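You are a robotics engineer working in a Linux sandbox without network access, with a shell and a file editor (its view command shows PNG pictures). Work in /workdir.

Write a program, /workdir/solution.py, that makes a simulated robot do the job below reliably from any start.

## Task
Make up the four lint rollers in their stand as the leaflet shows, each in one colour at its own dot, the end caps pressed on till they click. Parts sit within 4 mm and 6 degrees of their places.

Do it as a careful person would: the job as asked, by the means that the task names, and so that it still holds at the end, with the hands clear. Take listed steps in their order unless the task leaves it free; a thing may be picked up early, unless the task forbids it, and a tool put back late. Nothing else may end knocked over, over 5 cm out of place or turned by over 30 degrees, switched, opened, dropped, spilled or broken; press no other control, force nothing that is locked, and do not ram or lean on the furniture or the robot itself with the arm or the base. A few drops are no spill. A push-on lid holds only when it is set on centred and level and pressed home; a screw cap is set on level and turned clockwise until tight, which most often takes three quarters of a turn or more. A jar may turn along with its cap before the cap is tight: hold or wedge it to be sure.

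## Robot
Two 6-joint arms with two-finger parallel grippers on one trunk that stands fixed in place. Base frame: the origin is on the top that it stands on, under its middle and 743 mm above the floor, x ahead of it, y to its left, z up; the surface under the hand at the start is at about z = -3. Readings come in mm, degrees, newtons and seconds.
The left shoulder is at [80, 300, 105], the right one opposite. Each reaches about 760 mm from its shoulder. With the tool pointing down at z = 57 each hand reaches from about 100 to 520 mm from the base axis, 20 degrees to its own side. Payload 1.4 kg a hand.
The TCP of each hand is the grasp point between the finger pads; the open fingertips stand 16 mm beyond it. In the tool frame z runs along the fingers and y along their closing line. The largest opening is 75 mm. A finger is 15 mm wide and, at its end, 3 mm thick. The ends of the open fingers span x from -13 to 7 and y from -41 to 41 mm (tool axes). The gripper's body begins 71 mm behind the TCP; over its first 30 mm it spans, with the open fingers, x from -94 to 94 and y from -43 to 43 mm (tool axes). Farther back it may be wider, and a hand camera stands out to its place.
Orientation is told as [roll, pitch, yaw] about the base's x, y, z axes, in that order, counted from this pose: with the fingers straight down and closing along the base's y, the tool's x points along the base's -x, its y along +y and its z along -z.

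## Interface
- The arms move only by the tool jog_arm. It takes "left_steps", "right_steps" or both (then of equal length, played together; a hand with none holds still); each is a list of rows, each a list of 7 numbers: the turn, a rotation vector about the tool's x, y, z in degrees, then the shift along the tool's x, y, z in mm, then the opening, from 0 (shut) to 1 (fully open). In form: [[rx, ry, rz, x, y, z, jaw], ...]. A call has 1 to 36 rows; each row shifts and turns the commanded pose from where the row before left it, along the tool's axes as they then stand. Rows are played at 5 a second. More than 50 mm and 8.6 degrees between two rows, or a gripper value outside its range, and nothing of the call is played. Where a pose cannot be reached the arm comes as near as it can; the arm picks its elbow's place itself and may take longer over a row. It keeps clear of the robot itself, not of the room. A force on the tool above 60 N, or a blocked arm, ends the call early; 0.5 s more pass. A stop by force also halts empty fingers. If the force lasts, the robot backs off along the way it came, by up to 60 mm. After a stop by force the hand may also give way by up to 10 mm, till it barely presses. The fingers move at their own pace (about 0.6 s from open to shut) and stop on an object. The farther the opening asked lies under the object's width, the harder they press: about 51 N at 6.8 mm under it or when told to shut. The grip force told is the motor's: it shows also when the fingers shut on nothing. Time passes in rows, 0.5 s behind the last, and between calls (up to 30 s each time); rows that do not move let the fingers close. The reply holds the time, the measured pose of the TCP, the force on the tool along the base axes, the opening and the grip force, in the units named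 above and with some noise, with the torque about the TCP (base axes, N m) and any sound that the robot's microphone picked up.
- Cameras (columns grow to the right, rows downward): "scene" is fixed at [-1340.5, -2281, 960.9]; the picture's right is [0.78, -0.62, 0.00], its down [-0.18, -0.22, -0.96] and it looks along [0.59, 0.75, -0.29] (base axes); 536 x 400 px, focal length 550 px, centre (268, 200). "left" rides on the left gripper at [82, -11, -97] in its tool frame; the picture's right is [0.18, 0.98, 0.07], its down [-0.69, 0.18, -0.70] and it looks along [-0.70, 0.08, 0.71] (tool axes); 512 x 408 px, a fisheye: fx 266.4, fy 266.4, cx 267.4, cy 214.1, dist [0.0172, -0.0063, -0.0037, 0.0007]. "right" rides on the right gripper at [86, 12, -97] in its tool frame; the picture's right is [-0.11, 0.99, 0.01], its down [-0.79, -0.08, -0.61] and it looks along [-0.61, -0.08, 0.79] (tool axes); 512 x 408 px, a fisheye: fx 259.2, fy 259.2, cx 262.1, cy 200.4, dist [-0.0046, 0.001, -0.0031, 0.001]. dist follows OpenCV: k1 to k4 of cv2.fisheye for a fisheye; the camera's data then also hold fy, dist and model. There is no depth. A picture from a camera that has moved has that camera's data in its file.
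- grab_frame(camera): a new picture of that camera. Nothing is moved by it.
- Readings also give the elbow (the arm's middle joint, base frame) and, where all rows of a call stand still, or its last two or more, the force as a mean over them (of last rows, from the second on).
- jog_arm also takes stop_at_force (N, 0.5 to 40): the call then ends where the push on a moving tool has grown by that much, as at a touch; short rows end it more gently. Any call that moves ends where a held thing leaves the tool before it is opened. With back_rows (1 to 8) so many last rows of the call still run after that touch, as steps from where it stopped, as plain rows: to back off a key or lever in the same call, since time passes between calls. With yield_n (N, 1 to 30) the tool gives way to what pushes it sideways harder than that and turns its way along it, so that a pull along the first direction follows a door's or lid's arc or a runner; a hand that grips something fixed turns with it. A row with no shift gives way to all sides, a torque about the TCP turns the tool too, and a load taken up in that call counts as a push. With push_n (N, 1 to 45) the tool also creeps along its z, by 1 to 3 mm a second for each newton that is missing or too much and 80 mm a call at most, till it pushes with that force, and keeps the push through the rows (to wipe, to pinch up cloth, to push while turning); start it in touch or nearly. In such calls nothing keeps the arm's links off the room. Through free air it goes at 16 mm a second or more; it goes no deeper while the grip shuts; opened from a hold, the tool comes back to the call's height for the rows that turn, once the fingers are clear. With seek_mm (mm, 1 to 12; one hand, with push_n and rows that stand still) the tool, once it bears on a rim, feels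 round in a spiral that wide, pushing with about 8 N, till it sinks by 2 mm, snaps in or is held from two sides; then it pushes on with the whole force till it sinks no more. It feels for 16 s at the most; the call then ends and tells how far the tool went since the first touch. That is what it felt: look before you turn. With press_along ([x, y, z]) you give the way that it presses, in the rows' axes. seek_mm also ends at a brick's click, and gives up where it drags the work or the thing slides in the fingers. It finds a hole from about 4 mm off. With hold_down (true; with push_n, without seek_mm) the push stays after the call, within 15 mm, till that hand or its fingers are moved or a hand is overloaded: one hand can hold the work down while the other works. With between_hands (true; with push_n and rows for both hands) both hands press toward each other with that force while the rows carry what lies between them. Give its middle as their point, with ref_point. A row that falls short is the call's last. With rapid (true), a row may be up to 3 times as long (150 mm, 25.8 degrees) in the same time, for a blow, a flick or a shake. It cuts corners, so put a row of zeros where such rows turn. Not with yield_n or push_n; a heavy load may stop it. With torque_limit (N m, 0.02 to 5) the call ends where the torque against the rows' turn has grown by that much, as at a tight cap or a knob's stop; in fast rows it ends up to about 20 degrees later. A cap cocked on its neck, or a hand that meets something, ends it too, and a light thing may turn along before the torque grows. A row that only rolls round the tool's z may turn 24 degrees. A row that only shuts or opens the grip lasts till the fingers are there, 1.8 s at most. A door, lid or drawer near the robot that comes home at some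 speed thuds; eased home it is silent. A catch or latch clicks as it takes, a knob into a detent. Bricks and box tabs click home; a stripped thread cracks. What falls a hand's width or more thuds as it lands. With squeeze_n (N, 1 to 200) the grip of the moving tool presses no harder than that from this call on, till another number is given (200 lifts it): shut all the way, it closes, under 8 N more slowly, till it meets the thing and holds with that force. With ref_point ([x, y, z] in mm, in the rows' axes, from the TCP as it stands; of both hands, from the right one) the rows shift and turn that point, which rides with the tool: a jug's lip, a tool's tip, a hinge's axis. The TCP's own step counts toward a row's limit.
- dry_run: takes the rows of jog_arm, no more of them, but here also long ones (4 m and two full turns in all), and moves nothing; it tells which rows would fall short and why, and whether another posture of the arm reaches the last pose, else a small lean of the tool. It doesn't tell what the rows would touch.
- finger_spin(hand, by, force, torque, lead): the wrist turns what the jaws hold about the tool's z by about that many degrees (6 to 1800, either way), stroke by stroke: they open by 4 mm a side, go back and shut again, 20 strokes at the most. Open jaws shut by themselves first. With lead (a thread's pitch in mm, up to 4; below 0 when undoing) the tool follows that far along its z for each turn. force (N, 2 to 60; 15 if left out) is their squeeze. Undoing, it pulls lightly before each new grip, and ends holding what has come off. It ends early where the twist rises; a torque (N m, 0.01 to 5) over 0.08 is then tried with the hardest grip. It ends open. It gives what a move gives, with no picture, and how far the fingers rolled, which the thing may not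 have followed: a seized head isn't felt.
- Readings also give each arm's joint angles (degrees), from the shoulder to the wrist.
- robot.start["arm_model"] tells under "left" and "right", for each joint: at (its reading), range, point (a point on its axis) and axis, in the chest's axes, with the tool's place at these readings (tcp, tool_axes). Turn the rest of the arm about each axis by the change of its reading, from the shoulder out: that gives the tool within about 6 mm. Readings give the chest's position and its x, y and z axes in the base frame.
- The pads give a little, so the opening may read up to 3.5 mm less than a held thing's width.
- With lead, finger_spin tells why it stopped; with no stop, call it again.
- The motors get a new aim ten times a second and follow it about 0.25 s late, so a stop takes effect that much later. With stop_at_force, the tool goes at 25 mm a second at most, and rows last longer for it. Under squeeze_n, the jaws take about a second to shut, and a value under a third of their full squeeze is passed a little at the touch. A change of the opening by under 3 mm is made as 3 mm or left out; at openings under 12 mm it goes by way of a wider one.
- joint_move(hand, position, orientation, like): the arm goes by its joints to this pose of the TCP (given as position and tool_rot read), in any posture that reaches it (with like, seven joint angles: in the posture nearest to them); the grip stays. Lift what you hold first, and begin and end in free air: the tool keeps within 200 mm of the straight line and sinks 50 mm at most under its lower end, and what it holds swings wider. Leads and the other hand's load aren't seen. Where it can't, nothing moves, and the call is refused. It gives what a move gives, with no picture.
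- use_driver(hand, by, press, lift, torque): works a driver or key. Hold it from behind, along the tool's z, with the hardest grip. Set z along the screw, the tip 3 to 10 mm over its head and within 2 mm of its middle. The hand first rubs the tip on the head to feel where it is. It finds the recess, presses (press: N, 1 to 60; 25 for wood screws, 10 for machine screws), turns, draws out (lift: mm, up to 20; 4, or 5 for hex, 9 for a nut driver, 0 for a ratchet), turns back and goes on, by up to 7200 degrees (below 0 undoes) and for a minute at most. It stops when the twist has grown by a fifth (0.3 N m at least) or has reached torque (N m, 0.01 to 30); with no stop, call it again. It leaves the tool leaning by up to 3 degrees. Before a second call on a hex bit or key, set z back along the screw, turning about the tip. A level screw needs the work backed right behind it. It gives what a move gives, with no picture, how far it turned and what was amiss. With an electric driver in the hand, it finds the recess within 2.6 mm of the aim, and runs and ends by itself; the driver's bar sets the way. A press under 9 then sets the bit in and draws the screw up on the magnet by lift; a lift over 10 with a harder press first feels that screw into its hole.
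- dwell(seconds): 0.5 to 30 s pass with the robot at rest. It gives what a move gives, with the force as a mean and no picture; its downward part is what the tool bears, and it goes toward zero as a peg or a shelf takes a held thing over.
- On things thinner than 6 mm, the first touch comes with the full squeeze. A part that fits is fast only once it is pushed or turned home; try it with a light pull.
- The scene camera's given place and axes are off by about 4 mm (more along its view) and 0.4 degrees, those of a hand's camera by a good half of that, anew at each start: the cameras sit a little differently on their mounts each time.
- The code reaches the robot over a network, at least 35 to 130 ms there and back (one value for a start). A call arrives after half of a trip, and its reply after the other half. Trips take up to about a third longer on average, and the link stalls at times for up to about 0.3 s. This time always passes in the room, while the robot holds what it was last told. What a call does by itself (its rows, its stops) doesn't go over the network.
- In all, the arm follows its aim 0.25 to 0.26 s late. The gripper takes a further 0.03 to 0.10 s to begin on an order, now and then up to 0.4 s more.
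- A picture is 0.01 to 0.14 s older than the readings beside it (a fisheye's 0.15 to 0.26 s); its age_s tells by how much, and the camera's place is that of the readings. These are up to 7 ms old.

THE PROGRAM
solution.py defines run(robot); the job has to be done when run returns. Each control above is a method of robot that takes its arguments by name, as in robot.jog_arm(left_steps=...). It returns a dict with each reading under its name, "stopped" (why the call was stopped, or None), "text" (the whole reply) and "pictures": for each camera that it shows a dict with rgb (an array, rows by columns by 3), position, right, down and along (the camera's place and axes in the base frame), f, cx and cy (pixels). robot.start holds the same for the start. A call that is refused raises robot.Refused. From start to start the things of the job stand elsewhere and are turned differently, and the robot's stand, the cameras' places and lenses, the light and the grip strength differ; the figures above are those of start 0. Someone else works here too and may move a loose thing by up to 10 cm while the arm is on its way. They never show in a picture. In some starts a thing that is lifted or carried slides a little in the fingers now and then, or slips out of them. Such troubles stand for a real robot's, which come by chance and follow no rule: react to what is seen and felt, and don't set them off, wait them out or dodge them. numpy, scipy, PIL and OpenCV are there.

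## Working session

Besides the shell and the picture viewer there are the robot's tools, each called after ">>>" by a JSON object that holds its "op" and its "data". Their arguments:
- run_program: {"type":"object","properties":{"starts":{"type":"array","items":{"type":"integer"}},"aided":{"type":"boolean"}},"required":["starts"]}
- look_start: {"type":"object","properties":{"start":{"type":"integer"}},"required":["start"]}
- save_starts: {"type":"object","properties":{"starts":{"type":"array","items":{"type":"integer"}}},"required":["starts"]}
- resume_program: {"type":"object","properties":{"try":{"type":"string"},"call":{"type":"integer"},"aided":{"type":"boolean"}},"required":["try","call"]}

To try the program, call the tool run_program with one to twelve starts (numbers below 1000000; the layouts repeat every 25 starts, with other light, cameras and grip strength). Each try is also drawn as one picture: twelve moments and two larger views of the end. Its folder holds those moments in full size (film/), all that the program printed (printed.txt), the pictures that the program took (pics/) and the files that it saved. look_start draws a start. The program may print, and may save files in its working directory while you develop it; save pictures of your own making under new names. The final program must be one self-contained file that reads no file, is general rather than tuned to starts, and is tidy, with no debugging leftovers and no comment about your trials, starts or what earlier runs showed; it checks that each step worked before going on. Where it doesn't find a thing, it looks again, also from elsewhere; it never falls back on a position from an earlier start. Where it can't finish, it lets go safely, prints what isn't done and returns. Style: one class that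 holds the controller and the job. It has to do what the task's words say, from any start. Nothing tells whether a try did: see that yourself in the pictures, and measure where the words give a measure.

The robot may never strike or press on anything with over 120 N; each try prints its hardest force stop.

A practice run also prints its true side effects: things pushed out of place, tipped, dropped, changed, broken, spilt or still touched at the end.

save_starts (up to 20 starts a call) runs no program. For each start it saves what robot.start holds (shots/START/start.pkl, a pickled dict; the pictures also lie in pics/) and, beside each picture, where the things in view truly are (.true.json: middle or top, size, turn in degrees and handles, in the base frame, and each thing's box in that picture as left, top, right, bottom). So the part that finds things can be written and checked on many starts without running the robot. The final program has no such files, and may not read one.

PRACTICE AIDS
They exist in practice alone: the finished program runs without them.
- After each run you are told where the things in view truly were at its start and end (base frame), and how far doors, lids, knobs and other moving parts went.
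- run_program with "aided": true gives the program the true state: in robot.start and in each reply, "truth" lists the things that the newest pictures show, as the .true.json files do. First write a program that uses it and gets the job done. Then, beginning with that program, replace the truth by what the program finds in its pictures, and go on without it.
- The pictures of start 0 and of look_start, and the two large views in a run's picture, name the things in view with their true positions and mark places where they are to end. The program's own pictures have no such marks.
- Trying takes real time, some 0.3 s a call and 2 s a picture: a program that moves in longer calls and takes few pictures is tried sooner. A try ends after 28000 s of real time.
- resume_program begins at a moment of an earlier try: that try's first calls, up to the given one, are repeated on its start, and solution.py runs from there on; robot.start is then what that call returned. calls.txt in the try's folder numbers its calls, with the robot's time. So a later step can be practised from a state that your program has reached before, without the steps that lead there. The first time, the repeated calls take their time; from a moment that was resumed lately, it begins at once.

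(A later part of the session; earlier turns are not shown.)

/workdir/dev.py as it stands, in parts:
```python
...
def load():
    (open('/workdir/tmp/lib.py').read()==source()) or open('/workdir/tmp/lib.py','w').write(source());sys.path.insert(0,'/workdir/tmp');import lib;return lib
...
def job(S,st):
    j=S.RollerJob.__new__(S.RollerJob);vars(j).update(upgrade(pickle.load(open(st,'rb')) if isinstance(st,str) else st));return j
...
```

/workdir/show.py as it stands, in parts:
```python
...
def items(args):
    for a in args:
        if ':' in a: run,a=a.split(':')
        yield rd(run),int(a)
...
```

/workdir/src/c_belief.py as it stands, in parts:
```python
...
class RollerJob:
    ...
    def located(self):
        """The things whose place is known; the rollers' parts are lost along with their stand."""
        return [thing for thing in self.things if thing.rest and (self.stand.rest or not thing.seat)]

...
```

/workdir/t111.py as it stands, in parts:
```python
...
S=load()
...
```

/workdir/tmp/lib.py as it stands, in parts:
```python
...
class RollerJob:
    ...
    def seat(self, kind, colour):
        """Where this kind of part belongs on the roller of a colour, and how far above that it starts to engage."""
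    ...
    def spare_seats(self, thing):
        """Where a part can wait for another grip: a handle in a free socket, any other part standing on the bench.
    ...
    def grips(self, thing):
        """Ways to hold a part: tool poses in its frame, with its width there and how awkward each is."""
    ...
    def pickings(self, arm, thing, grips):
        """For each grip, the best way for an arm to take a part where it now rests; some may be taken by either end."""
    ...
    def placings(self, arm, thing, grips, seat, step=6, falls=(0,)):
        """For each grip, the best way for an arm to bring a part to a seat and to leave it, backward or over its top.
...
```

```bash
cd /workdir && ls runs/040_start124 | grep -v '^v' | tr '\n' ' '; cat dev.py; cat t111.py; cat st.py; grep -E 'MOVE|SURVEY|SETB|FOUND' runs/040_start124/log.txt | cut -c1-170 | head -30
```

```text
c0077.pkl c0126.pkl c0160.pkl c0209.pkl c0243.pkl c0281.pkl c0355.pkl c0390.pkl c0430.pkl c0455.pkl c0483.pkl c0522.pkl c0565.pkl c0601.pkl c0641.pkl c0646.pkl calls.txt drives.pkl film film.png log.pkl log.txt pics printed.txt solution.py watchdog.txt import glob,pickle,time,sys,numpy as np,cv2,types
np.set_printoptions(precision=2,suppress=True,linewidth=200)
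def source(): return ''.join(open(f).read() for f in sorted(glob.glob('/workdir/src/[a-y]_*.py')))
def load():
    (open('/workdir/tmp/lib.py').read()==source()) or open('/workdir/tmp/lib.py','w').write(source());sys.path.insert(0,'/workdir/tmp');import lib;return lib
def overlay(S,job,view,k=2,gam=0.7):
    im=cv2.resize((255*(np.clip(view.image[...,::-1],0,255)/255)**gam).astype(np.uint8),None,fx=k,fy=k,interpolation=cv2.INTER_CUBIC)
    for t in job.located():
        e=job.expected_edges(view,t,np.zeros(7))
        col={True:(0,255,255),False:(255,0,255),None:(255,255,255)}[getattr(view,'seen',{}).get(t.slot,True)]
        for u in e.pixels:
            x,y=np.round((u+0.5)*k-0.5).astype(int);im[y:y+1+(k>2),x:x+1+(k>2)]=col
    return im[::-1,::-1]
def compare(S,job,truth):
    out=[]
    for t in truth:
        n=t['name'].split();kind={'stand':'stand','handle':'handle','ring':'ring','core':'core','refill':'refill','cap':'cap'}[n[-1]]
        c=[x for x in job.located() if x.kind==kind and (n[0] not in S.COLOURS or x.colour==n[0])]
        if not c: out.append((t['name'],np.full(3,999.)));continue
        d=[job.pose(x)[0]+job.pose(x)[1][:,2]*job.scale*S.HEIGHT['socket' if kind=='stand' else kind]/2-t['centre'] for x in c]
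        out.append((t['name'],min(d,key=np.linalg.norm)))
    return out
def upgrade(st):
    st.setdefault('foreign',np.zeros((9,9),np.float32))
    arms=list(st['arms'].values())
    if len(arms[0].errors)==30:
        c=st['covariance']
        for k in (60,30): c=np.insert(np.insert(c,[k]*6,0,0),[k]*6,0,1)
        st['covariance']=c;arms[1].slot=36
        for a in arms: a.errors=np.r_[a.errors,np.zeros(6)]
        for t in st['things']: t.slot+=12
    if len(arms[0].errors)==36:
        c=st['covariance']
        for k in (60,24): c=np.insert(np.insert(c,[k]*3,0,0),[k]*3,0,1)
        for k in (24,63): c[k:k+3,k:k+3]=0.09*np.eye(3)
        st['covariance']=c;arms[1].slot=39
        for a in arms: a.errors=np.insert(a.errors,[24]*3,0)
        for t in st['things']: t.slot+=6
        st['things'].sort(key=lambda t:['stand','handle','ring','core','refill','cap'].index(t.kind))
    for t in st['things']: vars(t).setdefault('last_place',None)
    return st
def job(S,st):
    j=S.RollerJob.__new__(S.RollerJob);vars(j).update(upgrade(pickle.load(open(st,'rb')) if isinstance(st,str) else st));return j
_up=upgrade
def upgrade(st):
    for a in st['arms'].values(): vars(a).setdefault('adrift',False)
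    for t in st['things']: vars(t).setdefault('pressings',0)
    return _up(st)
_up2=upgrade
def upgrade(st):
    if st.get('stand'): vars(st['stand']).setdefault('dotted',True)
    return _up2(st)
from dev import *
S=load()
def which(j,arm,q,balls,around):
    c,r=S.arm_balls(arm,q[None],balls);c=c[0];out=[('own',S.body_gap(arm.hand,c[None],r)[0]),('wrist',np.sum((c[S.LINK_ENDS[3]-1]-S.SHOULDER[arm.hand])*S.turn(2,q[0])[:,0])-50)]
    for d,sh,_ in around.shapes:
        g=d(c[2:],*sh)-r[2:];out.append((str(sh[0].round())+' ball%d'%(g.argmin()+2),g.min()))
    out.append(('other',(S.ball_gaps(c[None,2:],around.centres[None],around.radii)-r[2:]).min()))
    return ['%s %.0f'%x for x in sorted(out,key=lambda x:x[1])[:4]]
if __name__=='__main__':
  for f in sys.argv[1:]:
    st,h,goal=pickle.load(open(f,'rb'));j=job(S,st);arm=j.arms[h];balls,around=j.tool_balls(arm),j.surroundings(arm)
    print(f,h,'held',arm.held and arm.held.kind,'open',round(arm.opening),round(arm.jaw));
    for q in (j.posture(arm),goal): ch=S.arm_chain(arm,q);print('   ',q.round(),ch.p.round(),ch.R[:,2],which(j,arm,q,balls,around))
    t=time.time();print('   ',[S.RollerJob.route(j,arm,goal) is not None for _ in range(3)],'%.1fs'%(time.time()-t))
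"""st.py batch...: engage attempts per move"""
import re,glob,sys
for b in sys.argv[1:]:
  for d in sorted(glob.glob(f'/workdir/runs/{b}_start*')):
    t=open(d+'/log.txt').read();o={}
    for m in re.split(r'(?m)^(?=\d+ (?:MOVE|PRESS))',t)[1:]:
        h=m.split()
        if h[1]=='MOVE' and "('" in m.split('\n')[0]:
            n=len(re.findall(r'over mouth.*\n.*over mouth.*\n.*glide.*\n.*over mouth',m))
            o.setdefault(h[4][1:4],[]).append(str(n)+('@'+h[0] if n>2 else ''))
    print(d[14:],*['%s %s'%(k,','.join(v)) for k,v in o.items()],sep=' | ')
77 SURVEY bench 1.8 scale 1.008 missing []
77 MOVE t=86 real=184 ohandle right ('handle', 'red') merit 2.5 lean 85 h 113 slide 0 [ 279. -327.   27.] [ 76.  -5.  64. -53. -11.  -0.]
126 MOVE t=185 real=320 ohandle right ('handle', 'orange') merit 4.1 lean 65 h 69 slide 0 [-120.   -9.   11.] [ 20. -46.  70.  23. -54. -40.]
160 MOVE t=230 real=373 rhandle right ('handle', 'red') merit 3.5 lean 85 h 114 slide 0 [ 275. -274.   28.] [ 76.  -5.  64. -53. -11.  -0.]
209 MOVE t=301 real=464 ghandle right ('handle', 'green') merit 2.9 lean 95 h 187 slide 0 [ 282. -378.   28.] [ 95. -26.  69. -49.  44.  -4.]
243 MOVE t=354 real=526 bhandle right ('handle', 'blue') merit 2.6 lean 80 h 68 slide 16 [ 272. -220.   28.] [ 96. -33.  78. -25.  57.  17.]
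281 MOVE t=407 real=588 bring right ('ring', 'blue') merit 3.5 lean 45 h 18 slide 10 [337. 107.   2.] [ 79. -25.  40.  39.  27.  33.]
355 MOVE t=502 real=706 rring left ('ring', 'red') merit 3.6 lean 45 h 18 slide 10 [372. -24.   2.] [-78. -51.  49.  48. -13. -15.]
390 MOVE t=547 real=761 oring right ('ring', 'orange') merit 3.7 lean 45 h 18 slide 10 [ 336. -130.    2.] [ 52. -45.  49.  41.  -2.  -1.]
430 MOVE t=602 real=824 grefill1 left [330.  20.   0.] merit 4.1 lean 42 h 76 slide 0 [539. 257.   2.] [-45.   1.  32.  15.   1.   0.]
455 MOVE t=638 real=866 gring left [ 370. -120.    0.] merit 2.2 lean 40 h 19 slide 0 [639. 268.   2.] [-53.  33.   3.  14.   1.  -0.]
483 MOVE t=684 real=910 gring left ('ring', 'green') merit 3.2 lean 35 h 19 slide 40 [ 370. -120.    2.] [-70. -21.  26.  50.   2.   1.]
522 MOVE t=732 real=965 gcore0 right ('core', 'blue') merit 4.2 lean 50 h 61 slide 0 [292. 225.   1.] [ 81. -24.  31.  46.  36.  39.]
565 MOVE t=794 real=1041 gcore1 left ('core', 'green') merit 4.3 lean 42 h 61 slide 0 [378. 221.   1.] [-72. -26.  29.  45.  -4.  -6.]
601 MOVE t=842 real=1105 gcore3 right ('core', 'red') merit 3.9 lean 50 h 91 slide 0 [186. 242.   2.] [80. -2. 10. 32. -1. -0.]
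641 FOUND GIVE UP core ['orange'] neither arm can bring the grey core to its place
641 FOUND GIVE UP core ['orange'] neither arm can bring the grey core to its place
641 FOUND GIVE UP core ['orange'] neither arm can bring the grey core to its place
641 FOUND GIVE UP core ['orange'] neither arm can bring the grey core to its place
641 FOUND GIVE UP core ['orange'] neither arm can bring the grey core to its place
641 FOUND GIVE UP core ['orange'] neither arm can bring the grey core to its place
641 FOUND GIVE UP core ['orange'] neither arm can bring the grey core to its place
641 FOUND GIVE UP core ['orange'] neither arm can bring the grey core to its place
641 FOUND GIVE UP core ['orange'] neither arm can bring the grey core to its place
641 FOUND GIVE UP core ['orange'] neither arm can bring the grey core to its place
641 FOUND GIVE UP core ['orange'] neither arm can bring the grey core to its place
641 FOUND GIVE UP core ['orange'] neither arm can bring the grey core to its place
641 FOUND GIVE UP core ['orange'] neither arm can bring the grey core to its place
641 FOUND GIVE UP core ['orange'] neither arm can bring the grey core to its place
641 FOUND GIVE UP core ['orange'] neither arm can bring the grey core to its place
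```

```bash
cd /workdir && cat src/a_geometry.py | sed -n 1,260p
```

```text
"""Make up four lint rollers in their stand with a two-armed robot.

The order is the leaflet's: handles, guard rings, cores, refills, end caps.

The hand cameras first survey the bench. One Kalman filter then holds the poses of all parts together with the
errors of both arms, and every picture refines it by the outlines of the parts. Each part is looked at again before
it is taken, measured in the fingers, lined up over its seat with both cameras, lowered, and checked where it sits.

Lengths are in mm, angles in degrees and forces in newtons. A pose is a point p and a rotation matrix R.
"""
from itertools import pairwise, product
from types import SimpleNamespace as Record

import cv2
import numpy as np
from scipy.optimize import least_squares
from scipy.spatial import ConvexHull
from scipy.spatial.transform import Rotation

# ---------------------------------------------------------------------------------------------------- geometry

X, Y, Z = np.eye(3)
DEGREE = np.pi / 180
TOOL_DOWN = np.diag([-1.0, 1.0, -1.0])


def length(v):
    return np.sqrt(np.sum(np.square(v), axis=-1))


def unit(v):
    return v / (length(v)[..., None] + 1e-12)


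def turn(axis, degrees):
    """Rotation(s) about the x, y or z axis, which is given as 0, 1 or 2."""
    angle = np.radians(degrees)
    i, j = (axis + 1) % 3, (axis + 2) % 3
    R = np.zeros(np.shape(angle) + (3, 3))
    R[..., axis, axis] = 1
    R[..., i, i] = R[..., j, j] = np.cos(angle)
    R[..., j, i] = np.sin(angle)
    R[..., i, j] = -R[..., j, i]
    return R


def rotation(vector):
    return Rotation.from_rotvec(vector, degrees=True).as_matrix()


def rotation_vector(R):
    return Rotation.from_matrix(R).as_rotvec(degrees=True)


def angle_between(a, b):
    return np.degrees(np.arctan2(length(np.cross(a, b)), np.sum(a * b, axis=-1)))


def align(a, b):
    """The smallest rotation that takes direction a to direction b."""
    return rotation(unit(np.cross(a, b)) * angle_between(a, b))


def frames_about(axis, toward, step):
    """Rotations whose z is the axis, this many degrees apart; the first one's x leans toward a direction."""
    across = unit(np.cross(axis, toward))
    return np.column_stack([np.cross(across, axis), across, axis]) @ turn(2, np.arange(0, 360, step))


def twist_map(origin, R, point):
    """Takes a small shift and turn of a frame, in the axes R, to the shift and turn of a point that rides on it."""
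    M = np.zeros((6, 6))
    M[:3, :3] = M[3:, 3:] = R
    M[:3, 3:] = np.cross(R.T, point - origin).T * DEGREE
    return M


def eased(steps):
    """Shares of a way that is this many full steps long, with a gentle start and end."""
    count = int(np.ceil(steps + min(steps, 2) + 1e-6))
    speeds = np.minimum(np.minimum(np.arange(1, count + 1), np.arange(count, 0, -1)), 3)
    return np.cumsum(speeds) / speeds.sum()


def tool_axes(heading, tilt):
    """Tool rotation(s) with a level closing line and the fingers raised from straight down toward the heading."""
    return turn(2, heading) @ turn(1, -np.asarray(tilt, float)) @ TOOL_DOWN


# ---------------------------------------------------------------------------------------------------- the arms

SIDE = {"left": 1, "right": -1}
OTHER = {"left": "right", "right": "left"}
SHOULDER = {hand: np.array([60.0, 300.0 * side, 105.0]) for hand, side in SIDE.items()}
SHOULDER_OFFSET, UPPER_ARM, FOREARM, WRIST = 20.0, 264.0, np.array([245.0, 0.0, 60.0]), 74.0
WRIST_TO_TCP = np.array([44.0, 0.0, 166.3])
FLANGE = turn(1, 90)
JOINT_LOW = np.array([-135.0, -80.0, -66.0, -84.0, -78.0, -112.0])
JOINT_HIGH = np.array([135.0, 112.0, 80.0, 85.0, 78.0, 112.0])
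JOINT_STOPS = np.array([[-146.0, -87.0, -87.0, -87.0, -87.0, -117.0], [146.0, 117.0, 84.0, 87.0, 87.0, 117.0]])
LINK_MASSES = (1.47, 0.98, 0.47, 0.4, 0.7)
JOINT_REACH = np.array([5.5, 5.5, 5.5, 4.5, 4.0, 3.0])
STIFFNESS = np.array([80.0, 80.0, 80.0, 10.0, 10.0, 10.0]) * DEGREE
FULL_OPENING, STRETCHED = 75.0, -52.0

# An arm's errors: joint offsets, sag for each N m, backlash, the joints' play and the whole arm's stray, which differ
# with each posture, and the shift and turn of its camera's mount and of its base. The readings and commands are those
# of an arm without any.
OFFSET, PLAY, STRAY, MOUNT, BASE = slice(0, 6), slice(18, 24), slice(24, 27), slice(27, 33), slice(33, 39)
ARM_ERRORS = np.r_[np.zeros(6), [0, 0.045, 0.06, 0.3, 0.36, 0.3], [0.14, 0.055, 0.02, 0.13, 0.11, 0.08], np.zeros(15),
                   [0, 0, 0, 0, -0.77, 0]]
ARM_SPREAD = np.r_[[1.5, 0.3, 0.3, 2.4, 2.0, 2.5], [0, 0.02, 0.03, 0.1, 0.2, 0.3], [0.03, 0, 0, 0.04, 0.04, 0.04],
                   [0.09, 0.07, 0.07, 0.1, 0.1, 0.1], [0.3, 0.3, 0.3], [2.5, 2.5, 2.5, 0.25, 0.25, 0.25],
                   [3, 2.5, 2, 0.2, 0.3, 0]]
AS_READ = {hand: Record(hand=hand, errors=np.zeros(len(ARM_ERRORS))) for hand in SIDE}

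# The arms' foot plates, the balls over them that the robot keeps each hand out of, and the camera mast between them.
FOOT, FOOT_HALF = {hand: shoulder * [1, 1, 0] for hand, shoulder in SHOULDER.items()}, np.array([38, 102, 14])
GUARDED = {hand: np.array([[*FOOT[hand] + [0, y, 32], 44] for y in np.linspace(-72, 72, 7)]
                          + [[*FOOT[OTHER[hand]] + [0, y, 18], 49] for y in np.linspace(-79, 79, 7)]
                          + [[*FOOT[OTHER[hand]] + Z * z, 72] for z in (105, 155)]) for hand in SIDE}
MAST = [(np.array(start, float), np.array(end, float), radius) for start, end, radius in (
    ([-5, 0, -10], [-5, 0, 62], 60), ([0, 0, 0], [0, 0, 122], 48), ([0, 0, 115], [-140, 0, 500], 30))]

# How far each joint stops short of its command: by friction, by friction for each N m, by sag for each N m, and anyway.
LAG = np.array([[0.32, 0, 0, 0], [0.17, 0.125, 0, -0.1], [0.15, 0.125, 0, -0.1], [0.55, 0.37, 0, -0.05],
                [0.5, 0.5, 0, 0], [0.43, 0.2, 0, 0]])
LAG_SPREAD = np.array([[0.08, 0, 0, 0.03]] + 2 * [[0.08, 0.03, 0.03, 0.08]] + 3 * [[0.12, 0.15, 0.12, 0.06]])

# The joints' motion that hardly moves the tool of a nearly straight arm, and so is poorly known from the tool's pose.
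STRETCHING = np.array([0, -0.5, 1, -0.5, 0, 0])

# Corners of the convex pieces of a finger (y counts from its pad) and of the palm, in the tool frame.
FINGER = (np.array([[7, 0, 16], [7, 3, 16], [-6, 0, 16], [-6, 3, 16], [7, 0, -70], [7, 30, -70], [7, 30, -46],
                    [-55, 0, -35], [-55, 10, -35], [-55, 0, -70], [-55, 23, -70]], float),
          np.array([[-55, 0, -35], [-55, 10, -35], [-55, 0, -70], [-55, 23, -70], [-102, 0, -52], [-102, 22, -52],
                    [-102, 0, -70], [-102, 22, -70]], float))
FINGERTIPS = FINGER[0][0]
PALM = np.array([[x, y, z] for x in (-104, 8) for y in (-42, 42) for z in (-135, -63)], float)

# Balls (x, y, z, radius) that cover the links, each in the frame of its link.
LINK_BALLS = [np.array(balls, float) for balls in (
    [[0, 0, -65, 46], [20, 0, 0, 46]],
    [[0, 0, z, 43] for z in (55, 105, 155, 205)],
    [[0, 0, 0, 48], [45, 0, 55, 42]] + [[x, 0, 60, 37] for x in (95, 145, 195)],
    [[0, 0, 0, 40], [64, 0, 50, 35], [64, 0, 80, 36]])]
LINK_ENDS = np.cumsum([len(balls) for balls in LINK_BALLS])
HAND_BALLS = np.array([[-44, 0, z, 32] for z in (-180, -145, -112)]
                      + [[x, y, -80, 19] for x in (-88, -48, -9) for y in (-24, 0, 24)], float)
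FINGER_BALLS = np.array([[3.5, 1.5, 12.5, 4], [-5, 1.5, 10, 4.5], [2, 3, 2, 5.5], [-13, 2.5, 0, 6], [0, 6, -12, 8],
                         [-24, 4, -14, 9], [-3, 12, -30, 12], [-38, 8, -33, 13], [-6, 17, -52, 16],
                         [-45, 12, -55, 16], [-86, 11, -61, 15]], float)


def arm_base(arm):
    return SHOULDER[arm.hand] + arm.errors[BASE][:3] + arm.errors[STRAY], rotation(arm.errors[BASE][3:])


def arm_chain(arm, q):
    """Joint points, joint axes, link frames and tool pose for one or many sets of joint angles."""
    q, (origin, upright) = np.asarray(q, float), arm_base(arm)
    base = upright @ turn(2, q[..., 0])
    upper = base @ turn(1, q[..., 1])
    fore = upper @ turn(1, q[..., 2])
    wrist = fore @ turn(1, q[..., 3])
    R = wrist @ turn(2, -q[..., 4]) @ turn(0, q[..., 5]) @ FLANGE
    shoulder = origin + SHOULDER_OFFSET * base[..., 0]
    elbow = shoulder + UPPER_ARM * upper[..., 2]
    knuckle = elbow + fore @ FOREARM
    centre = knuckle + WRIST * wrist[..., 0]
    points = [np.broadcast_to(origin, elbow.shape), shoulder, elbow, knuckle, centre, centre]
    axes = [base[..., 2], base[..., 1], base[..., 1], base[..., 1], -wrist[..., 2], R[..., 2]]
    return Record(points=np.stack(points, -2), axes=np.stack(axes, -2), frames=(base, upper, fore, wrist),
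                  p=centre + R @ WRIST_TO_TCP, R=R)


def joint_angles(arm, p, R):
    """Joint angles, with the elbow up, for one or many tool poses; NaN where a pose is out of reach."""
    origin, upright = arm_base(arm)
    centre = (p - R @ WRIST_TO_TCP - origin) @ upright
    swing = np.degrees(np.arctan2(centre[..., 1], centre[..., 0]))
    M = turn(2, -swing) @ upright.T @ R @ FLANGE.T
    sideways = -np.degrees(np.arcsin(np.clip(M[..., 1, 0], -1, 1)))
    pitch = np.degrees(np.arctan2(-M[..., 2, 0], M[..., 0, 0]))
    M = turn(2, sideways) @ turn(1, -pitch) @ M
    roll = np.degrees(np.arctan2(M[..., 2, 1], M[..., 1, 1]))
    out = length(centre[..., :2]) - SHOULDER_OFFSET - WRIST * np.cos(pitch * DEGREE)
    up = centre[..., 2] + WRIST * np.sin(pitch * DEGREE)
    fore = length(FOREARM)
    cosine = (out ** 2 + up ** 2 - UPPER_ARM ** 2 - fore ** 2) / (2 * UPPER_ARM * fore)
    bend = np.where(np.abs(cosine) <= 1, np.arccos(np.clip(cosine, -1, 1)), np.nan)
    shoulder = np.degrees(np.arctan2(out, up) - np.arctan2(fore * np.sin(bend), UPPER_ARM + fore * np.cos(bend)))
    elbow = np.degrees(bend + np.arctan2(FOREARM[2], FOREARM[0])) - 90
    return np.stack([swing, shoulder, elbow, pitch - shoulder - elbow, sideways, roll], -1)


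def joint_limits(arm):
    """The range of the true joint angles in which their readings are within the limits too."""
    return JOINT_LOW + np.maximum(arm.errors[OFFSET], -1), JOINT_HIGH + np.minimum(arm.errors[OFFSET], 1)


def joint_room(arm, q):
    """How far the joints stay from their limits; below zero where a posture can't be taken."""
    low, high = joint_limits(arm)
    return np.nan_to_num(np.minimum(q - low, high - q), nan=-99).min(-1)


def arm_jacobian(chain, point):
    """Shift and turn of a point on the hand for one degree of each joint."""
    return np.vstack([np.cross(chain.axes, point - chain.points).T * DEGREE, chain.axes.T])


def gravity_torques(chain):
    """The torque (N m) that the arm's own weight puts on each joint."""
    points = chain.points
    centres = [*(points[1:5] + points[2:6]) / 2, points[5] + chain.R @ [20, 0, 80]]
    torques = np.zeros(6)
    for link, (centre, mass) in enumerate(zip(centres, LINK_MASSES), 2):
        torques[:link] -= 9.81e-3 * mass * np.cross(chain.axes, centre - points)[:link, 2]
    return torques


def deflection(chain, point, force):
    """How far the commands have to lead the joints for the hand to push with a force at a point."""
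    return np.cross(chain.axes, point - chain.points) @ force / 1000 / STIFFNESS


def gripper_pieces(opening):
    """Corners of the gripper's convex pieces in the tool frame."""
    return [(piece + Y * opening / 2) * [1, side, 1] for piece in FINGER for side in (1, -1)] + [PALM]


def gripper_balls(opening, camera):
    """Balls that cover the gripper and its camera in the tool frame; those of the fingers come last."""
    body = camera + [6, 0, -12]
    stalk = [[*np.array([-15, 0, -124]) * (1 - k) + body * k, 9] for k in (0.25, 0.45, 0.65)]
    fingers = [(FINGER_BALLS + [0, opening / 2, 0, 0]) * [1, side, 1, 1] for side in (1, -1)]
    return np.vstack([HAND_BALLS, stalk, [[*body, 20]], *fingers])


def arm_balls(arm, q, tool_balls):
    """Centres (postures x balls x 3) and radii of the balls that cover an arm, from the shoulder out."""
    chain = arm_chain(arm, q)
    frames = [(chain.points[:, i], chain.frames[i], balls) for i, balls in enumerate(LINK_BALLS)]
    frames.append((chain.p, chain.R, tool_balls))
    centres = [p[:, None] + balls[:, :3] @ R.transpose(0, 2, 1) for p, R, balls in frames]
    return np.concatenate(centres, 1), np.concatenate([balls[:, 3] for _, _, balls in frames])


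def cylinder_distance(points, start, end, radius):
    half = length(end - start) / 2
    offset = points - (start + end) / 2
    along = offset @ unit(end - start)
    side = np.sqrt(np.maximum(np.einsum("...i,...i", offset, offset) - along ** 2, 0)) - radius
    ends = np.abs(along) - half
    return np.where((side > 0) & (ends > 0), np.hypot(side, ends), np.maximum(side, ends))


def ball_gaps(points, centres, radii):
    """For rows of points, the distance from each to the nearest ball of the same row."""
```

```bash
cd /workdir && cat > t120.py <<'E'
from t111 import *
for c in ('c0077','c0483','c0522','c0565','c0601','c0641'):
    j=job(S,f'runs/040_start124/{c}.pkl')
    print(c,[(t.kind,t.p.round()) for t in j.located() if t.kind in('core','refill') and not t.seat])
j=job(S,'runs/040_start124/c0646.pkl')
t=[t for t in j.located() if t.kind=='core' and not t.seat][0]
g=j.grips(t)
for a in j.arms.values():
    print(a.hand,np.array([p.merit for p in j.pickings(a,t,g)]).reshape(4,-1), len(a.failures))
    print(np.array([p.merit for p in j.placings(a,t,g,j.seat('core','orange'))]).reshape(4,-1))
print(j.spare_seats(t)[:3])
print([(b[0].round(),b[2].round()) for b in j.boxes])
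E
OMP_NUM_THREADS=1 timeout 300 python t120.py
```

```text
c0077 [('core', array([130., 340.,   2.])), ('core', array([186., 242.,   2.])), ('core', array([292., 225.,   2.])), ('core', array([378., 221.,   2.])), ('refill', array([348., 403.,   2.])), ('refill', array([440., 386.,   2.])), ('refill', array([462., 232.,   2.])), ('refill', array([540., 257.,   2.]))]
c0483 [('core', array([129., 340.,   2.])), ('core', array([186., 242.,   2.])), ('core', array([292., 225.,   1.])), ('core', array([378., 221.,   1.])), ('refill', array([348., 403.,   2.])), ('refill', array([439., 388.,   2.])), ('refill', array([462., 232.,   2.])), ('refill', array([331.,  20.,   2.]))]
c0522 [('core', array([129., 340.,   2.])), ('core', array([186., 242.,   2.])), ('core', array([292., 225.,   1.])), ('core', array([378., 221.,   1.])), ('refill', array([348., 403.,   2.])), ('refill', array([439., 387.,   2.])), ('refill', array([462., 232.,   2.])), ('refill', array([331.,  20.,   2.]))]
c0565 [('core', array([129., 340.,   2.])), ('core', array([186., 242.,   2.])), ('core', array([378., 221.,   1.])), ('refill', array([348., 403.,   2.])), ('refill', array([439., 387.,   2.])), ('refill', array([462., 232.,   2.])), ('refill', array([331.,  20.,   2.]))]
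c0601 [('core', array([129., 340.,   2.])), ('core', array([186., 242.,   2.])), ('refill', array([348., 403.,   2.])), ('refill', array([440., 387.,   2.])), ('refill', array([462., 232.,   2.])), ('refill', array([331.,  20.,   2.]))]
c0641 [('core', array([129., 340.,   2.])), ('refill', array([348., 403.,   2.])), ('refill', array([440., 387.,   2.])), ('refill', array([462., 232.,   2.])), ('refill', array([331.,  20.,   2.]))]
left [[-inf -inf -inf -inf -inf -inf -inf -inf -inf]
 [-inf -inf -inf -inf -inf -inf -inf -inf -inf]
 [-inf -inf -inf -inf -inf -inf -inf -inf -inf]
 [-inf -inf -inf -inf -inf -inf -inf -inf -inf]] 0
[[ -inf  -inf  -inf  -inf  1.24  0.63  -inf  -inf  -inf]
 [ -inf  -inf  -inf  -inf  1.74  1.23  0.63  -inf  -inf]
 [ -inf  -inf  -inf  -inf  -inf  1.93  1.37  1.   -0.15]
 [ -inf  -inf  -inf  -inf  -inf  2.18  1.97  1.44  1.27]]
right [[-inf -inf -inf -inf -inf -inf -inf -inf -inf]
 [-inf -inf -inf -inf -inf -inf -inf -inf -inf]
 [-inf -inf -inf -inf -inf -inf -inf -inf -inf]
 [-inf -inf -inf -inf -inf -inf -inf -inf -inf]] 0
[[ -inf  -inf  -inf -0.05  1.98  2.25  2.18  2.02  1.47]
 [ -inf  -inf  -inf  -inf  2.18  2.29  2.29  2.09  1.71]
 [ -inf  -inf  -inf  -inf  2.    2.29  2.29  2.24  2.03]
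 [ -inf  -inf  -inf  -inf  1.09  2.29  2.29  2.24  2.14]]
[namespace(name=None, parent=None, rest='standing', place=array([290., 140.,   0.]), axes=array([[1., 0., 0.],
       [0., 1., 0.],
       [0., 0., 1.]]), entry=0), namespace(name=None, parent=None, rest='standing', place=array([290., 200.,   0.]), axes=array([[1., 0., 0.],
       [0., 1., 0.],
       [0., 0., 1.]]), entry=0), namespace(name=None, parent=None, rest='standing', place=array([330., 240.,   0.]), axes=array([[1., 0., 0.],
       [0., 1., 0.],
       [0., 0., 1.]]), entry=0)]
[(array([ 687., -706.,  121.]), array([ 60., 176., 175.])), (array([669., -24., 121.]), array([ 60., 214., 175.])), (array([873., -72., 121.]), array([ 60., 798., 175.]))]
```

```bash
cd /workdir && ls -d runs/*start24 runs/*start49 runs/*start74 runs/*start99 2>/dev/null; ls shots | tr '\n' ' '; python - <<'E'
import json,glob,numpy as np
for d in sorted(glob.glob('shots/*'),key=lambda s:int(s.split('/')[-1])):
    T={}
    for f in glob.glob(d+'/pics/*.true.json')+glob.glob(d+'/*.true.json'):
        j=json.load(open(f))
        for t in (j if isinstance(j,list) else j.get('things',[])):
            T[t['name']+str(np.round(t['centre']))]=t
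    near=[]
    for n,t in T.items():
        c=np.array(t['centre'])
        if t['name'].split()[-1] in ('core','refill','ring','cap','handle') or any(k in t['name'] for k in('core','refill')):
            r=min(np.hypot(c[0]-60,c[1]-300*s) for s in (1,-1))
            near.append((round(r),t['name'],c[:2].round().tolist()))
    print(d,sorted(near)[:2])
E
```

```text
runs/034_start24
0 1 10 11 12 13 14 15 16 17 18 19 2 20 21 22 23 24 4 5 6 7 8 9 shots/0 [(160, 'roller core', [160.0, 175.0]), (209, 'roller core', [45.0, -92.0])]
shots/1 [(108, 'roller core', [150.0, 241.0]), (217, 'sticky refill', [277.0, 287.0])]
shots/2 [(161, 'sticky refill', [204.0, 229.0]), (233, 'roller core', [270.0, 200.0])]
shots/4 [(130, 'sticky refill', [121.0, 185.0]), (218, 'green guard ring', [223.0, 155.0])]
shots/5 [(223, 'roller core', [196.0, 123.0]), (231, 'blue roller handle', [288.0, -340.0])]
shots/6 [(159, 'sticky refill', [87.0, 143.0]), (207, 'blue roller handle', [231.0, -417.0])]
shots/7 [(107, 'roller core', [141.0, 230.0]), (169, 'roller core', [156.0, 161.0])]
shots/8 [(234, 'blue roller handle', [284.0, -368.0]), (244, 'roller core', [286.0, 207.0])]
shots/9 [(113, 'orange guard ring', [172.0, -284.0]), (137, 'green guard ring', [54.0, 163.0])]
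shots/10 [(140, 'blue guard ring', [156.0, -198.0]), (188, 'roller core', [217.0, 196.0])]
shots/11 [(156, 'roller core', [190.0, 214.0]), (237, 'orange guard ring', [88.0, -65.0])]
shots/12 [(161, 'roller core', [153.0, 169.0]), (210, 'roller core', [266.0, 259.0])]
shots/13 [(227, 'roller core', [259.0, 190.0]), (256, 'blue roller handle', [313.0, -336.0])]
shots/14 [(172, 'roller core', [163.0, 162.0]), (204, 'roller core', [250.0, 225.0])]
shots/15 [(174, 'sticky refill', [221.0, 234.0]), (255, 'roller core', [314.0, 280.0])]
shots/16 [(120, 'roller core', [134.0, 206.0]), (164, 'red guard ring', [92.0, -139.0])]
shots/17 [(125, 'roller core', [152.0, 384.0]), (207, 'sticky refill', [267.0, 301.0])]
shots/18 [(102, 'roller core', [146.0, 245.0]), (216, 'roller core', [239.0, 180.0])]
shots/19 [(197, 'sticky refill', [23.0, 107.0]), (200, 'blue guard ring', [194.0, 151.0])]
shots/20 [(195, 'roller core', [74.0, 106.0]), (196, 'roller core', [180.0, 145.0])]
shots/21 [(231, 'roller core', [264.0, 192.0]), (255, 'blue guard ring', [273.0, -160.0])]
shots/22 [(153, 'green guard ring', [58.0, -147.0]), (154, 'roller core', [164.0, 186.0])]
shots/23 [(136, 'orange guard ring', [114.0, -175.0]), (195, 'roller core', [36.0, 106.0])]
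shots/24 [(94, 'roller core', [145.0, 340.0]), (151, 'roller core', [199.0, 240.0])]
```

View /workdir/runs/040_start124/film.png

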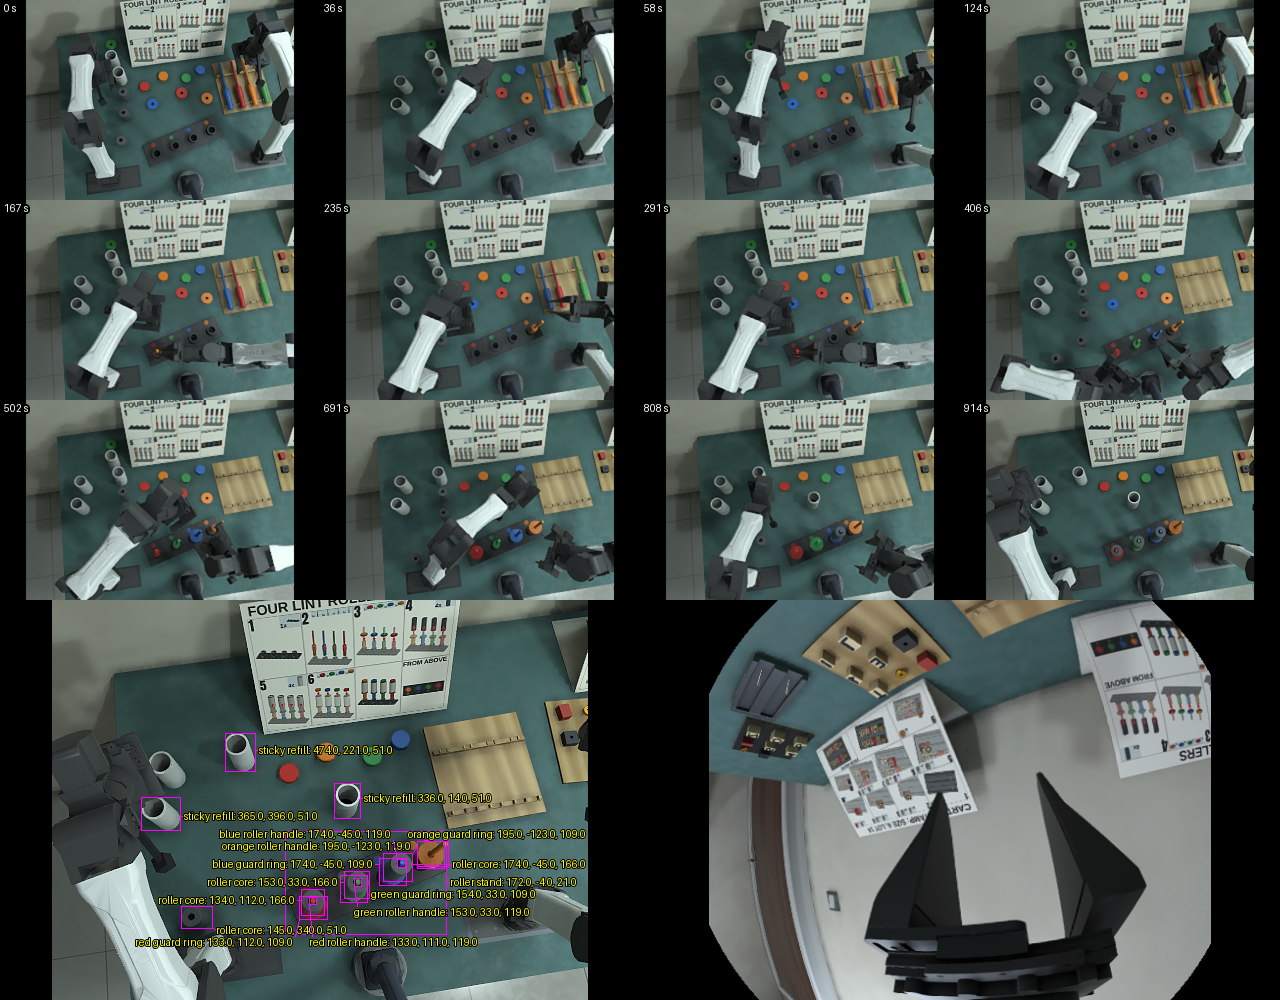

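```bash
cd /workdir && cat > t121.py <<'E'
from t111 import *
import glob
for d in sorted(glob.glob('runs/040_start*'))+sorted(glob.glob('runs/03[67]_start*')):
    cs=sorted(glob.glob(d+'/c*.pkl'))
    for c in (cs[0],cs[-1]):
        j=job(S,c)
        print(c[5:],*[(a.hand[0],a.errors[S.BASE],a.errors[S.OFFSET][[0,4,5]]) for a in j.arms.values()],round(j.scale,3))
E
OMP_NUM_THREADS=1 timeout 300 python t121.py | sed 's/array//g'; sed -n 260,300p src/a_geometry.py
```

```text
040_start109/c0087.pkl ('l', ([-1.73,  0.99,  2.29,  0.07, -0.34,  0.  ]), ([-3.72, -3.74, -5.27])) ('r', ([-2.11, -1.47, -1.49, -0.11, -0.91,  0.  ]), ([-2.62,  0.28, -0.43])) 0.94
040_start109/c1195.pkl ('l', ([-1.4 ,  0.59,  1.95,  0.05, -0.32,  0.  ]), ([-3.7 , -3.75, -5.59])) ('r', ([-2.09, -1.7 , -1.75, -0.08, -1.  ,  0.  ]), ([-2.63,  0.18, -0.14])) 0.943
040_start110/c0077.pkl ('l', ([-0.32, -0.85,  1.44, -0.05, -0.19,  0.  ]), ([-0.03, -1.69,  0.95])) ('r', ([ 0.01,  0.7 , -1.07,  0.01, -0.79,  0.  ]), ([ 0.43, -0.61, -1.01])) 0.964
040_start110/c0961.pkl ('l', ([-0.14, -1.05,  0.19, -0.09, -0.14,  0.  ]), ([ 0.06, -1.78,  1.09])) ('r', ([ 0.18,  0.62, -1.09, -0.03, -0.88,  0.  ]), ([ 0.27, -0.9 , -0.8 ])) 0.966
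040_start112/c0077.pkl ('l', ([-0.76, -2.93, -0.45, -0.08, -1.19,  0.  ]), ([ 0.64, -3.11,  2.16])) ('r', ([ 1.37,  0.63,  0.25,  0.13, -0.6 ,  0.  ]), ([2.17, 2.58, 3.56])) 0.967
040_start112/c0986.pkl ('l', ([-0.26, -3.45, -2.96, -0.07, -1.16,  0.  ]), ([ 0.66, -2.93,  2.09])) ('r', ([ 1.51,  0.77,  0.64,  0.2 , -0.75,  0.  ]), ([2.12, 2.38, 3.63])) 0.966
040_start114/c0077.pkl ('l', ([-2.17,  0.17,  0.71, -0.05, -0.81,  0.  ]), ([-1.97,  0.09,  1.54])) ('r', ([-0.17,  0.65, -2.11, -0.24, -0.75,  0.  ]), ([-1.74,  0.62, -0.07])) 0.979
040_start114/c1720.pkl ('l', ([-2.38, -0.49,  1.33, -0.09, -0.83,  0.  ]), ([-1.93,  0.12,  1.62])) ('r', ([-0.02,  0.61, -2.97, -0.3 , -0.82,  0.  ]), ([-1.78,  0.66,  0.05])) 0.98
040_start115/c0079.pkl ('l', ([-3.48,  1.34,  1.56,  0.35, -1.06,  0.  ]), ([-0.3 ,  2.46, -0.55])) ('r', ([ 0.23, -0.82, -1.02,  0.1 , -0.59,  0.  ]), ([-0.44,  1.05,  0.15])) 0.929
040_start115/c1060.pkl ('l', ([-4.26,  1.65,  2.85,  0.29, -1.02,  0.  ]), ([-0.31,  2.46, -0.5 ])) ('r', ([-0.8 , -1.19, -1.14,  0.07, -0.64,  0.  ]), ([-0.66,  0.9 ,  0.14])) 0.935
040_start116/c0086.pkl ('l', ([ 0.04, -0.25, -1.36, -0.13, -0.63,  0.  ]), ([-0.03, -1.44, -1.48])) ('r', ([-0.26,  1.14, -2.66,  0.04, -1.01,  0.  ]), ([ 0.86,  1.62, -0.15])) 0.948
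040_start116/c1099.pkl ('l', ([ 0.15, -0.87, -3.61, -0.14, -0.57,  0.  ]), ([ 0.05, -1.57, -1.4 ])) ('r', ([-0.08,  1.44, -3.19,  0.07, -0.94,  0.  ]), ([0.69, 1.35, 0.07])) 0.95
040_start117/c0078.pkl ('l', ([-4.9 , -1.29, -1.17,  0.37, -1.75,  0.  ]), ([1.66, 0.99, 1.27])) ('r', ([-2.1 , -0.9 , -1.36, -0.  , -0.83,  0.  ]), ([ 1.25, -0.39,  2.49])) 0.913
040_start117/c0956.pkl ('l', ([-5.21, -0.94, -0.91,  0.35, -1.89,  0.  ]), ([1.77, 1.14, 1.41])) ('r', ([-3.96, -2.85, -0.17, -0.01, -0.8 ,  0.  ]), ([ 1.09, -0.6 ,  2.55])) 0.917
040_start118/c0078.pkl ('l', ([-3.51,  3.26,  3.62,  0.28, -0.89,  0.  ]), ([-1.26,  3.19,  0.58])) ('r', ([-1.47, -2.5 , -0.57,  0.  , -0.81,  0.  ]), ([-1.85, -0.11,  2.3 ])) 0.983
040_start118/c1050.pkl ('l', ([-3.97,  3.89,  4.52,  0.17, -0.87,  0.  ]), ([-1.24,  3.35,  0.6 ])) ('r', ([-2.78, -3.03, -0.17, -0.13, -0.78,  0.  ]), ([-2.04, -0.3 ,  2.4 ])) 0.99
040_start119/c0160.pkl ('l', ([-0.45, -1.3 ,  1.2 ,  0.2 , -1.03,  0.  ]), ([ 0.69, -0.62, -0.33])) ('r', ([ 0.69,  0.34, -0.77, -0.01, -0.41,  0.  ]), ([1.04, 0.61, 0.03])) 0.959
040_start119/c1200.pkl ('l', ([-0.74, -1.02,  1.79,  0.19, -1.04,  0.  ]), ([ 0.65, -0.64, -0.38])) ('r', ([ 0.11, -0.2 , -0.39,  0.03, -0.45,  0.  ]), ([0.85, 0.41, 0.16])) 0.962
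040_start122/c0076.pkl ('l', ([-2.46,  0.08,  2.48, -0.08, -0.85,  0.  ]), ([-1.58, -0.23, -2.39])) ('r', ([ 0.21, -1.14, -1.01,  0.02, -0.58,  0.  ]), ([-0.82,  1.91,  2.41])) 0.981
040_start122/c1046.pkl ('l', ([-3.09,  0.52,  3.64, -0.07, -0.86,  0.  ]), ([-1.41, -0.07, -2.23])) ('r', ([-0.5 , -1.77,  0.33, -0.03, -0.63,  0.  ]), ([-0.94,  1.77,  2.4 ])) 0.986
040_start123/c0077.pkl ('l', ([-0.69, -0.8 ,  0.25,  0.03, -0.62,  0.  ]), ([ 0.87, -1.  , -0.16])) ('r', ([ 0.39,  0.2 , -0.38,  0.08, -0.58,  0.  ]), ([1.66, 1.38, 2.69])) 1.024
040_start123/c1026.pkl ('l', ([-1.2 , -0.46, -1.29,  0.07, -0.61,  0.  ]), ([ 1.05, -0.88, -0.17])) ('r', ([-0.24, -0.73,  0.97,  0.1 , -0.68,  0.  ]), ([1.64, 1.33, 2.78])) 1.028
040_start124/c0077.pkl ('l', ([-1.86, -1.24, -0.02,  0.15, -0.81,  0.  ]), ([ 1.74, -1.01, -3.72])) ('r', ([-1.59,  0.48,  0.49,  0.01, -0.75,  0.  ]), ([ 1.87,  0.37, -1.32])) 1.008
040_start124/c0646.pkl ('l', ([-2.39, -1.13, -0.63,  0.15, -0.74,  0.  ]), ([ 1.85, -0.93, -3.67])) ('r', ([-2.42,  0.06,  1.55,  0.03, -0.86,  0.  ]), ([ 1.71,  0.34, -1.29])) 1.014
036_start20/c0077.pkl ('l', ([-0.72, -1.95, -0.66, -0.14, -1.09,  0.  ]), ([-1.57, -3.13,  3.01])) ('r', ([ 0.19,  2.48, -1.16, -0.32, -0.64,  0.  ]), ([-1.14, -1.15,  2.39])) 0.965
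036_start20/c1114.pkl ('l', ([-0.94, -2.27, -0.62, -0.12, -1.12,  0.  ]), ([-1.42, -3.07,  2.93])) ('r', ([-0.59,  3.12, -2.15, -0.39, -0.66,  0.  ]), ([-1.31, -1.39,  2.24])) 0.968
036_start21/c0077.pkl ('l', ([ 0.82, -0.25,  1.34, -0.13, -0.57,  0.  ]), ([-2.03, -0.83,  2.25])) ('r', ([ 0.18, -0.01, -1.78,  0.05, -0.94,  0.  ]), ([-2.1 , -0.72,  2.71])) 0.91
036_start21/c0324.pkl ('l', ([ 1.  , -0.88,  0.58, -0.19, -0.56,  0.  ]), ([-1.98, -0.83,  2.16])) ('r', ([ 0.01, -0.15, -3.09,  0.04, -0.95,  0.  ]), ([-2.23, -0.69,  2.78])) 0.912
036_start45/c0080.pkl ('l', ([-0.45, -2.52, -0.74, -0.09, -1.06,  0.  ]), ([-1.43, -3.05,  3.13])) ('r', ([ 0.76,  2.38, -1.5 , -0.32, -0.68,  0.  ]), ([-1.17, -1.09,  2.39])) 0.966
036_start45/c1047.pkl ('l', ([-0.85, -3.14, -0.83, -0.15, -1.17,  0.  ]), ([-1.37, -3.03,  3.14])) ('r', ([ 0.01,  2.75, -1.91, -0.34, -0.74,  0.  ]), ([-1.29, -1.31,  2.43])) 0.968
036_start46/c0076.pkl ('l', ([-0.61,  0.05,  1.13, -0.16, -0.51,  0.  ]), ([-1.89, -0.8 ,  2.12])) ('r', ([ 0.04,  0.3 , -0.69,  0.02, -0.85,  0.  ]), ([-1.93, -0.66,  2.76])) 0.91
036_start46/c1243.pkl ('l', ([-0.8 , -0.31,  2.34, -0.25, -0.56,  0.  ]), ([-1.83, -0.73,  2.1 ])) ('r', ([ 0.06,  0.65, -2.95,  0.03, -0.99,  0.  ]), ([-2.12, -0.68,  2.89])) 0.913
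036_start63/c0076.pkl ('l', ([-2.77,  2.74,  1.71,  0.08, -0.72,  0.  ]), ([0.34, 3.08, 3.77])) ('r', ([-1.3 , -0.9 ,  0.3 , -0.21, -0.65,  0.  ]), ([-1.02, -2.24,  3.16])) 0.966
036_start63/c0974.pkl ('l', ([-2.79,  3.21, -0.23,  0.12, -0.55,  0.  ]), ([0.21, 2.85, 3.61])) ('r', ([-2.27, -1.27,  0.44, -0.31, -0.66,  0.  ]), ([-1.21, -2.25,  3.49])) 0.97
036_start71/c0077.pkl ('l', ([-0.38,  0.16,  1.14, -0.15, -0.55,  0.  ]), ([-1.91, -0.58,  2.35])) ('r', ([-0.16, -0.18, -1.  ,  0.02, -0.96,  0.  ]), ([-2.09, -0.75,  2.85])) 0.911
036_start71/c1118.pkl ('l', ([-0.38, -0.26,  1.06, -0.22, -0.56,  0.  ]), ([-1.92, -0.77,  2.21])) ('r', ([-0.18,  0.1 , -3.08,  0.  , -1.  ,  0.  ]), ([-2.14, -0.69,  2.95])) 0.914
037_start131/c0077.pkl ('l', ([-2.49, -1.9 ,  0.67, -0.02, -1.41,  0.  ]), ([-0.82, -1.05,  2.38])) ('r', ([ 0.13,  2.39, -0.8 , -0.06, -0.55,  0.  ]), ([-0.81, -0.88, -1.19])) 0.947
037_start131/c1058.pkl ('l', ([-3.11, -2.29,  2.5 , -0.14, -1.52,  0.  ]), ([-0.72, -0.99,  2.44])) ('r', ([-0.89,  2.3 , -2.08, -0.16, -0.45,  0.  ]), ([-0.86, -0.88, -1.33])) 0.95
037_start21/c0077.pkl ('l', ([ 1.26,  0.15,  0.72, -0.14, -0.57,  0.  ]), ([-2.07, -0.79,  2.32])) ('r', ([-0.26,  0.23, -1.8 ,  0.04, -0.94,  0.  ]), ([-2.22, -0.67,  2.65])) 0.91
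037_start21/c1265.pkl ('l', ([ 0.62, -0.32,  1.11, -0.22, -0.58,  0.  ]), ([-2.01, -0.71,  2.18])) ('r', ([-0.66,  0.31, -3.36,  0.04, -0.94,  0.  ]), ([-2.36, -0.74,  2.88])) 0.912
037_start46/c0077.pkl ('l', ([-0.37,  0.26,  1.29, -0.17, -0.49,  0.  ]), ([-1.97, -0.75,  2.09])) ('r', ([-0.05,  0.31, -0.98,  0.02, -0.88,  0.  ]), ([-1.98, -0.61,  2.74])) 0.911
037_start46/c1122.pkl ('l', ([-1.1 , -0.11,  1.7 , -0.19, -0.55,  0.  ]), ([-1.82, -0.67,  2.28])) ('r', ([-0.15,  0.28, -3.04,  0.03, -0.99,  0.  ]), ([-2.09, -0.68,  2.88])) 0.914
037_start96/c0076.pkl ('l', ([-0.53,  0.58,  1.36, -0.15, -0.48,  0.  ]), ([-1.85, -0.78,  2.21])) ('r', ([ 0.49,  0.5 , -2.  ,  0.06, -0.91,  0.  ]), ([-1.94, -0.58,  2.79])) 0.909
037_start96/c1087.pkl ('l', ([-0.58,  0.17,  1.09, -0.19, -0.59,  0.  ]), ([-1.82, -0.71,  2.36])) ('r', ([ 0.74,  0.6 , -4.17,  0.06, -0.94,  0.  ]), ([-2.05, -0.7 ,  2.9 ])) 0.913
    """For rows of points, the distance from each to the nearest ball of the same row."""
    squares = np.sum(points ** 2, 2)[:, :, None] + np.sum(centres ** 2, 2)[:, None]
    return (np.sqrt(np.abs(squares - 2 * points @ centres.transpose(0, 2, 1))) - radii).min(2)


def body_gap(hand, centres, radii):
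    """How far the hand stays from its own upper arm, the arms' feet and the mast, for rows of an arm's balls."""
    _, upper, _, wrist = LINK_ENDS
    gaps = [ball_gaps(centres[:, wrist:], centres[:, :upper], radii[:upper]),
            ball_gaps(centres[:, wrist:], GUARDED[hand][None, :, :3], GUARDED[hand][:, 3])]
    gaps += [cylinder_distance(centres[:, wrist:], *piece) + 3 for piece in MAST[:2]]
    return (np.min(gaps, 0) - radii[wrist:]).min(1)


def box_distance(points, centre, R, half):
    excess = np.abs((points - centre) @ R) - half
    return length(np.maximum(excess, 0)) + np.minimum(excess.max(-1), 0)


# ---------------------------------------------------------------------------------------------------- the parts

COLOURS = ("red", "orange", "green", "blue")
TINTS = ("grey", "bench", "wood") + COLOURS

# Sections (radius, height) of the parts, anticlockwise, for a kit of scale 1; the true scale is measured.
PROFILES = {kind: np.array(profile, float) for kind, profile in {
    "handle": [[0, 0], [9.9, 0], [11, 1.2], [11, 36], [13.1, 52], [13.5, 60], [13.5, 73], [12.9, 82], [11.75, 91.3],
               [4.85, 91.3], [4.85, 208.5], [2.7, 211.1], [0, 211.1]],
    "ring": [[6.5, 0], [23.9, 0], [24.8, 0.9], [24.8, 9], [24, 9.8], [6.5, 9.8], [5.6, 8.9], [5.6, 0.9]],
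    "core": [[5.6, 0], [17.8, 0], [18.7, 1], [18.7, 99.9], [5.6, 99.9]],
    "refill": [[19.6, 0], [24.05, 0], [24.05, 101.5], [19.6, 101.5]],
    "cap": [[0, 0], [20.7, 0], [21.2, 0.5], [21.2, 13.9], [19.4, 16], [0, 16]],
    "socket": [[13.1, 9.7], [18.2, 9.7], [18.2, 41.2], [13.1, 41.2]],
    "dot": [[0, 9.7], [9.1, 9.7], [9.1, 9.9], [0, 9.9]]}.items()}
RADIUS = {kind: profile[:, 0].max() for kind, profile in PROFILES.items()}
HEIGHT = {kind: profile[:, 1].max() for kind, profile in PROFILES.items()}
GRIP_LENGTH, GRIP_BULGE, ROD_RADIUS, LYING_SLANT = 91.0, 66.0, 4.8, 93.6
STAND_HALF = np.array([159.0, 45.5, 4.85])
SOCKET_PITCH, SOCKET_ROW, DOT_ROW = 79.05, -9.0, 27.9
```

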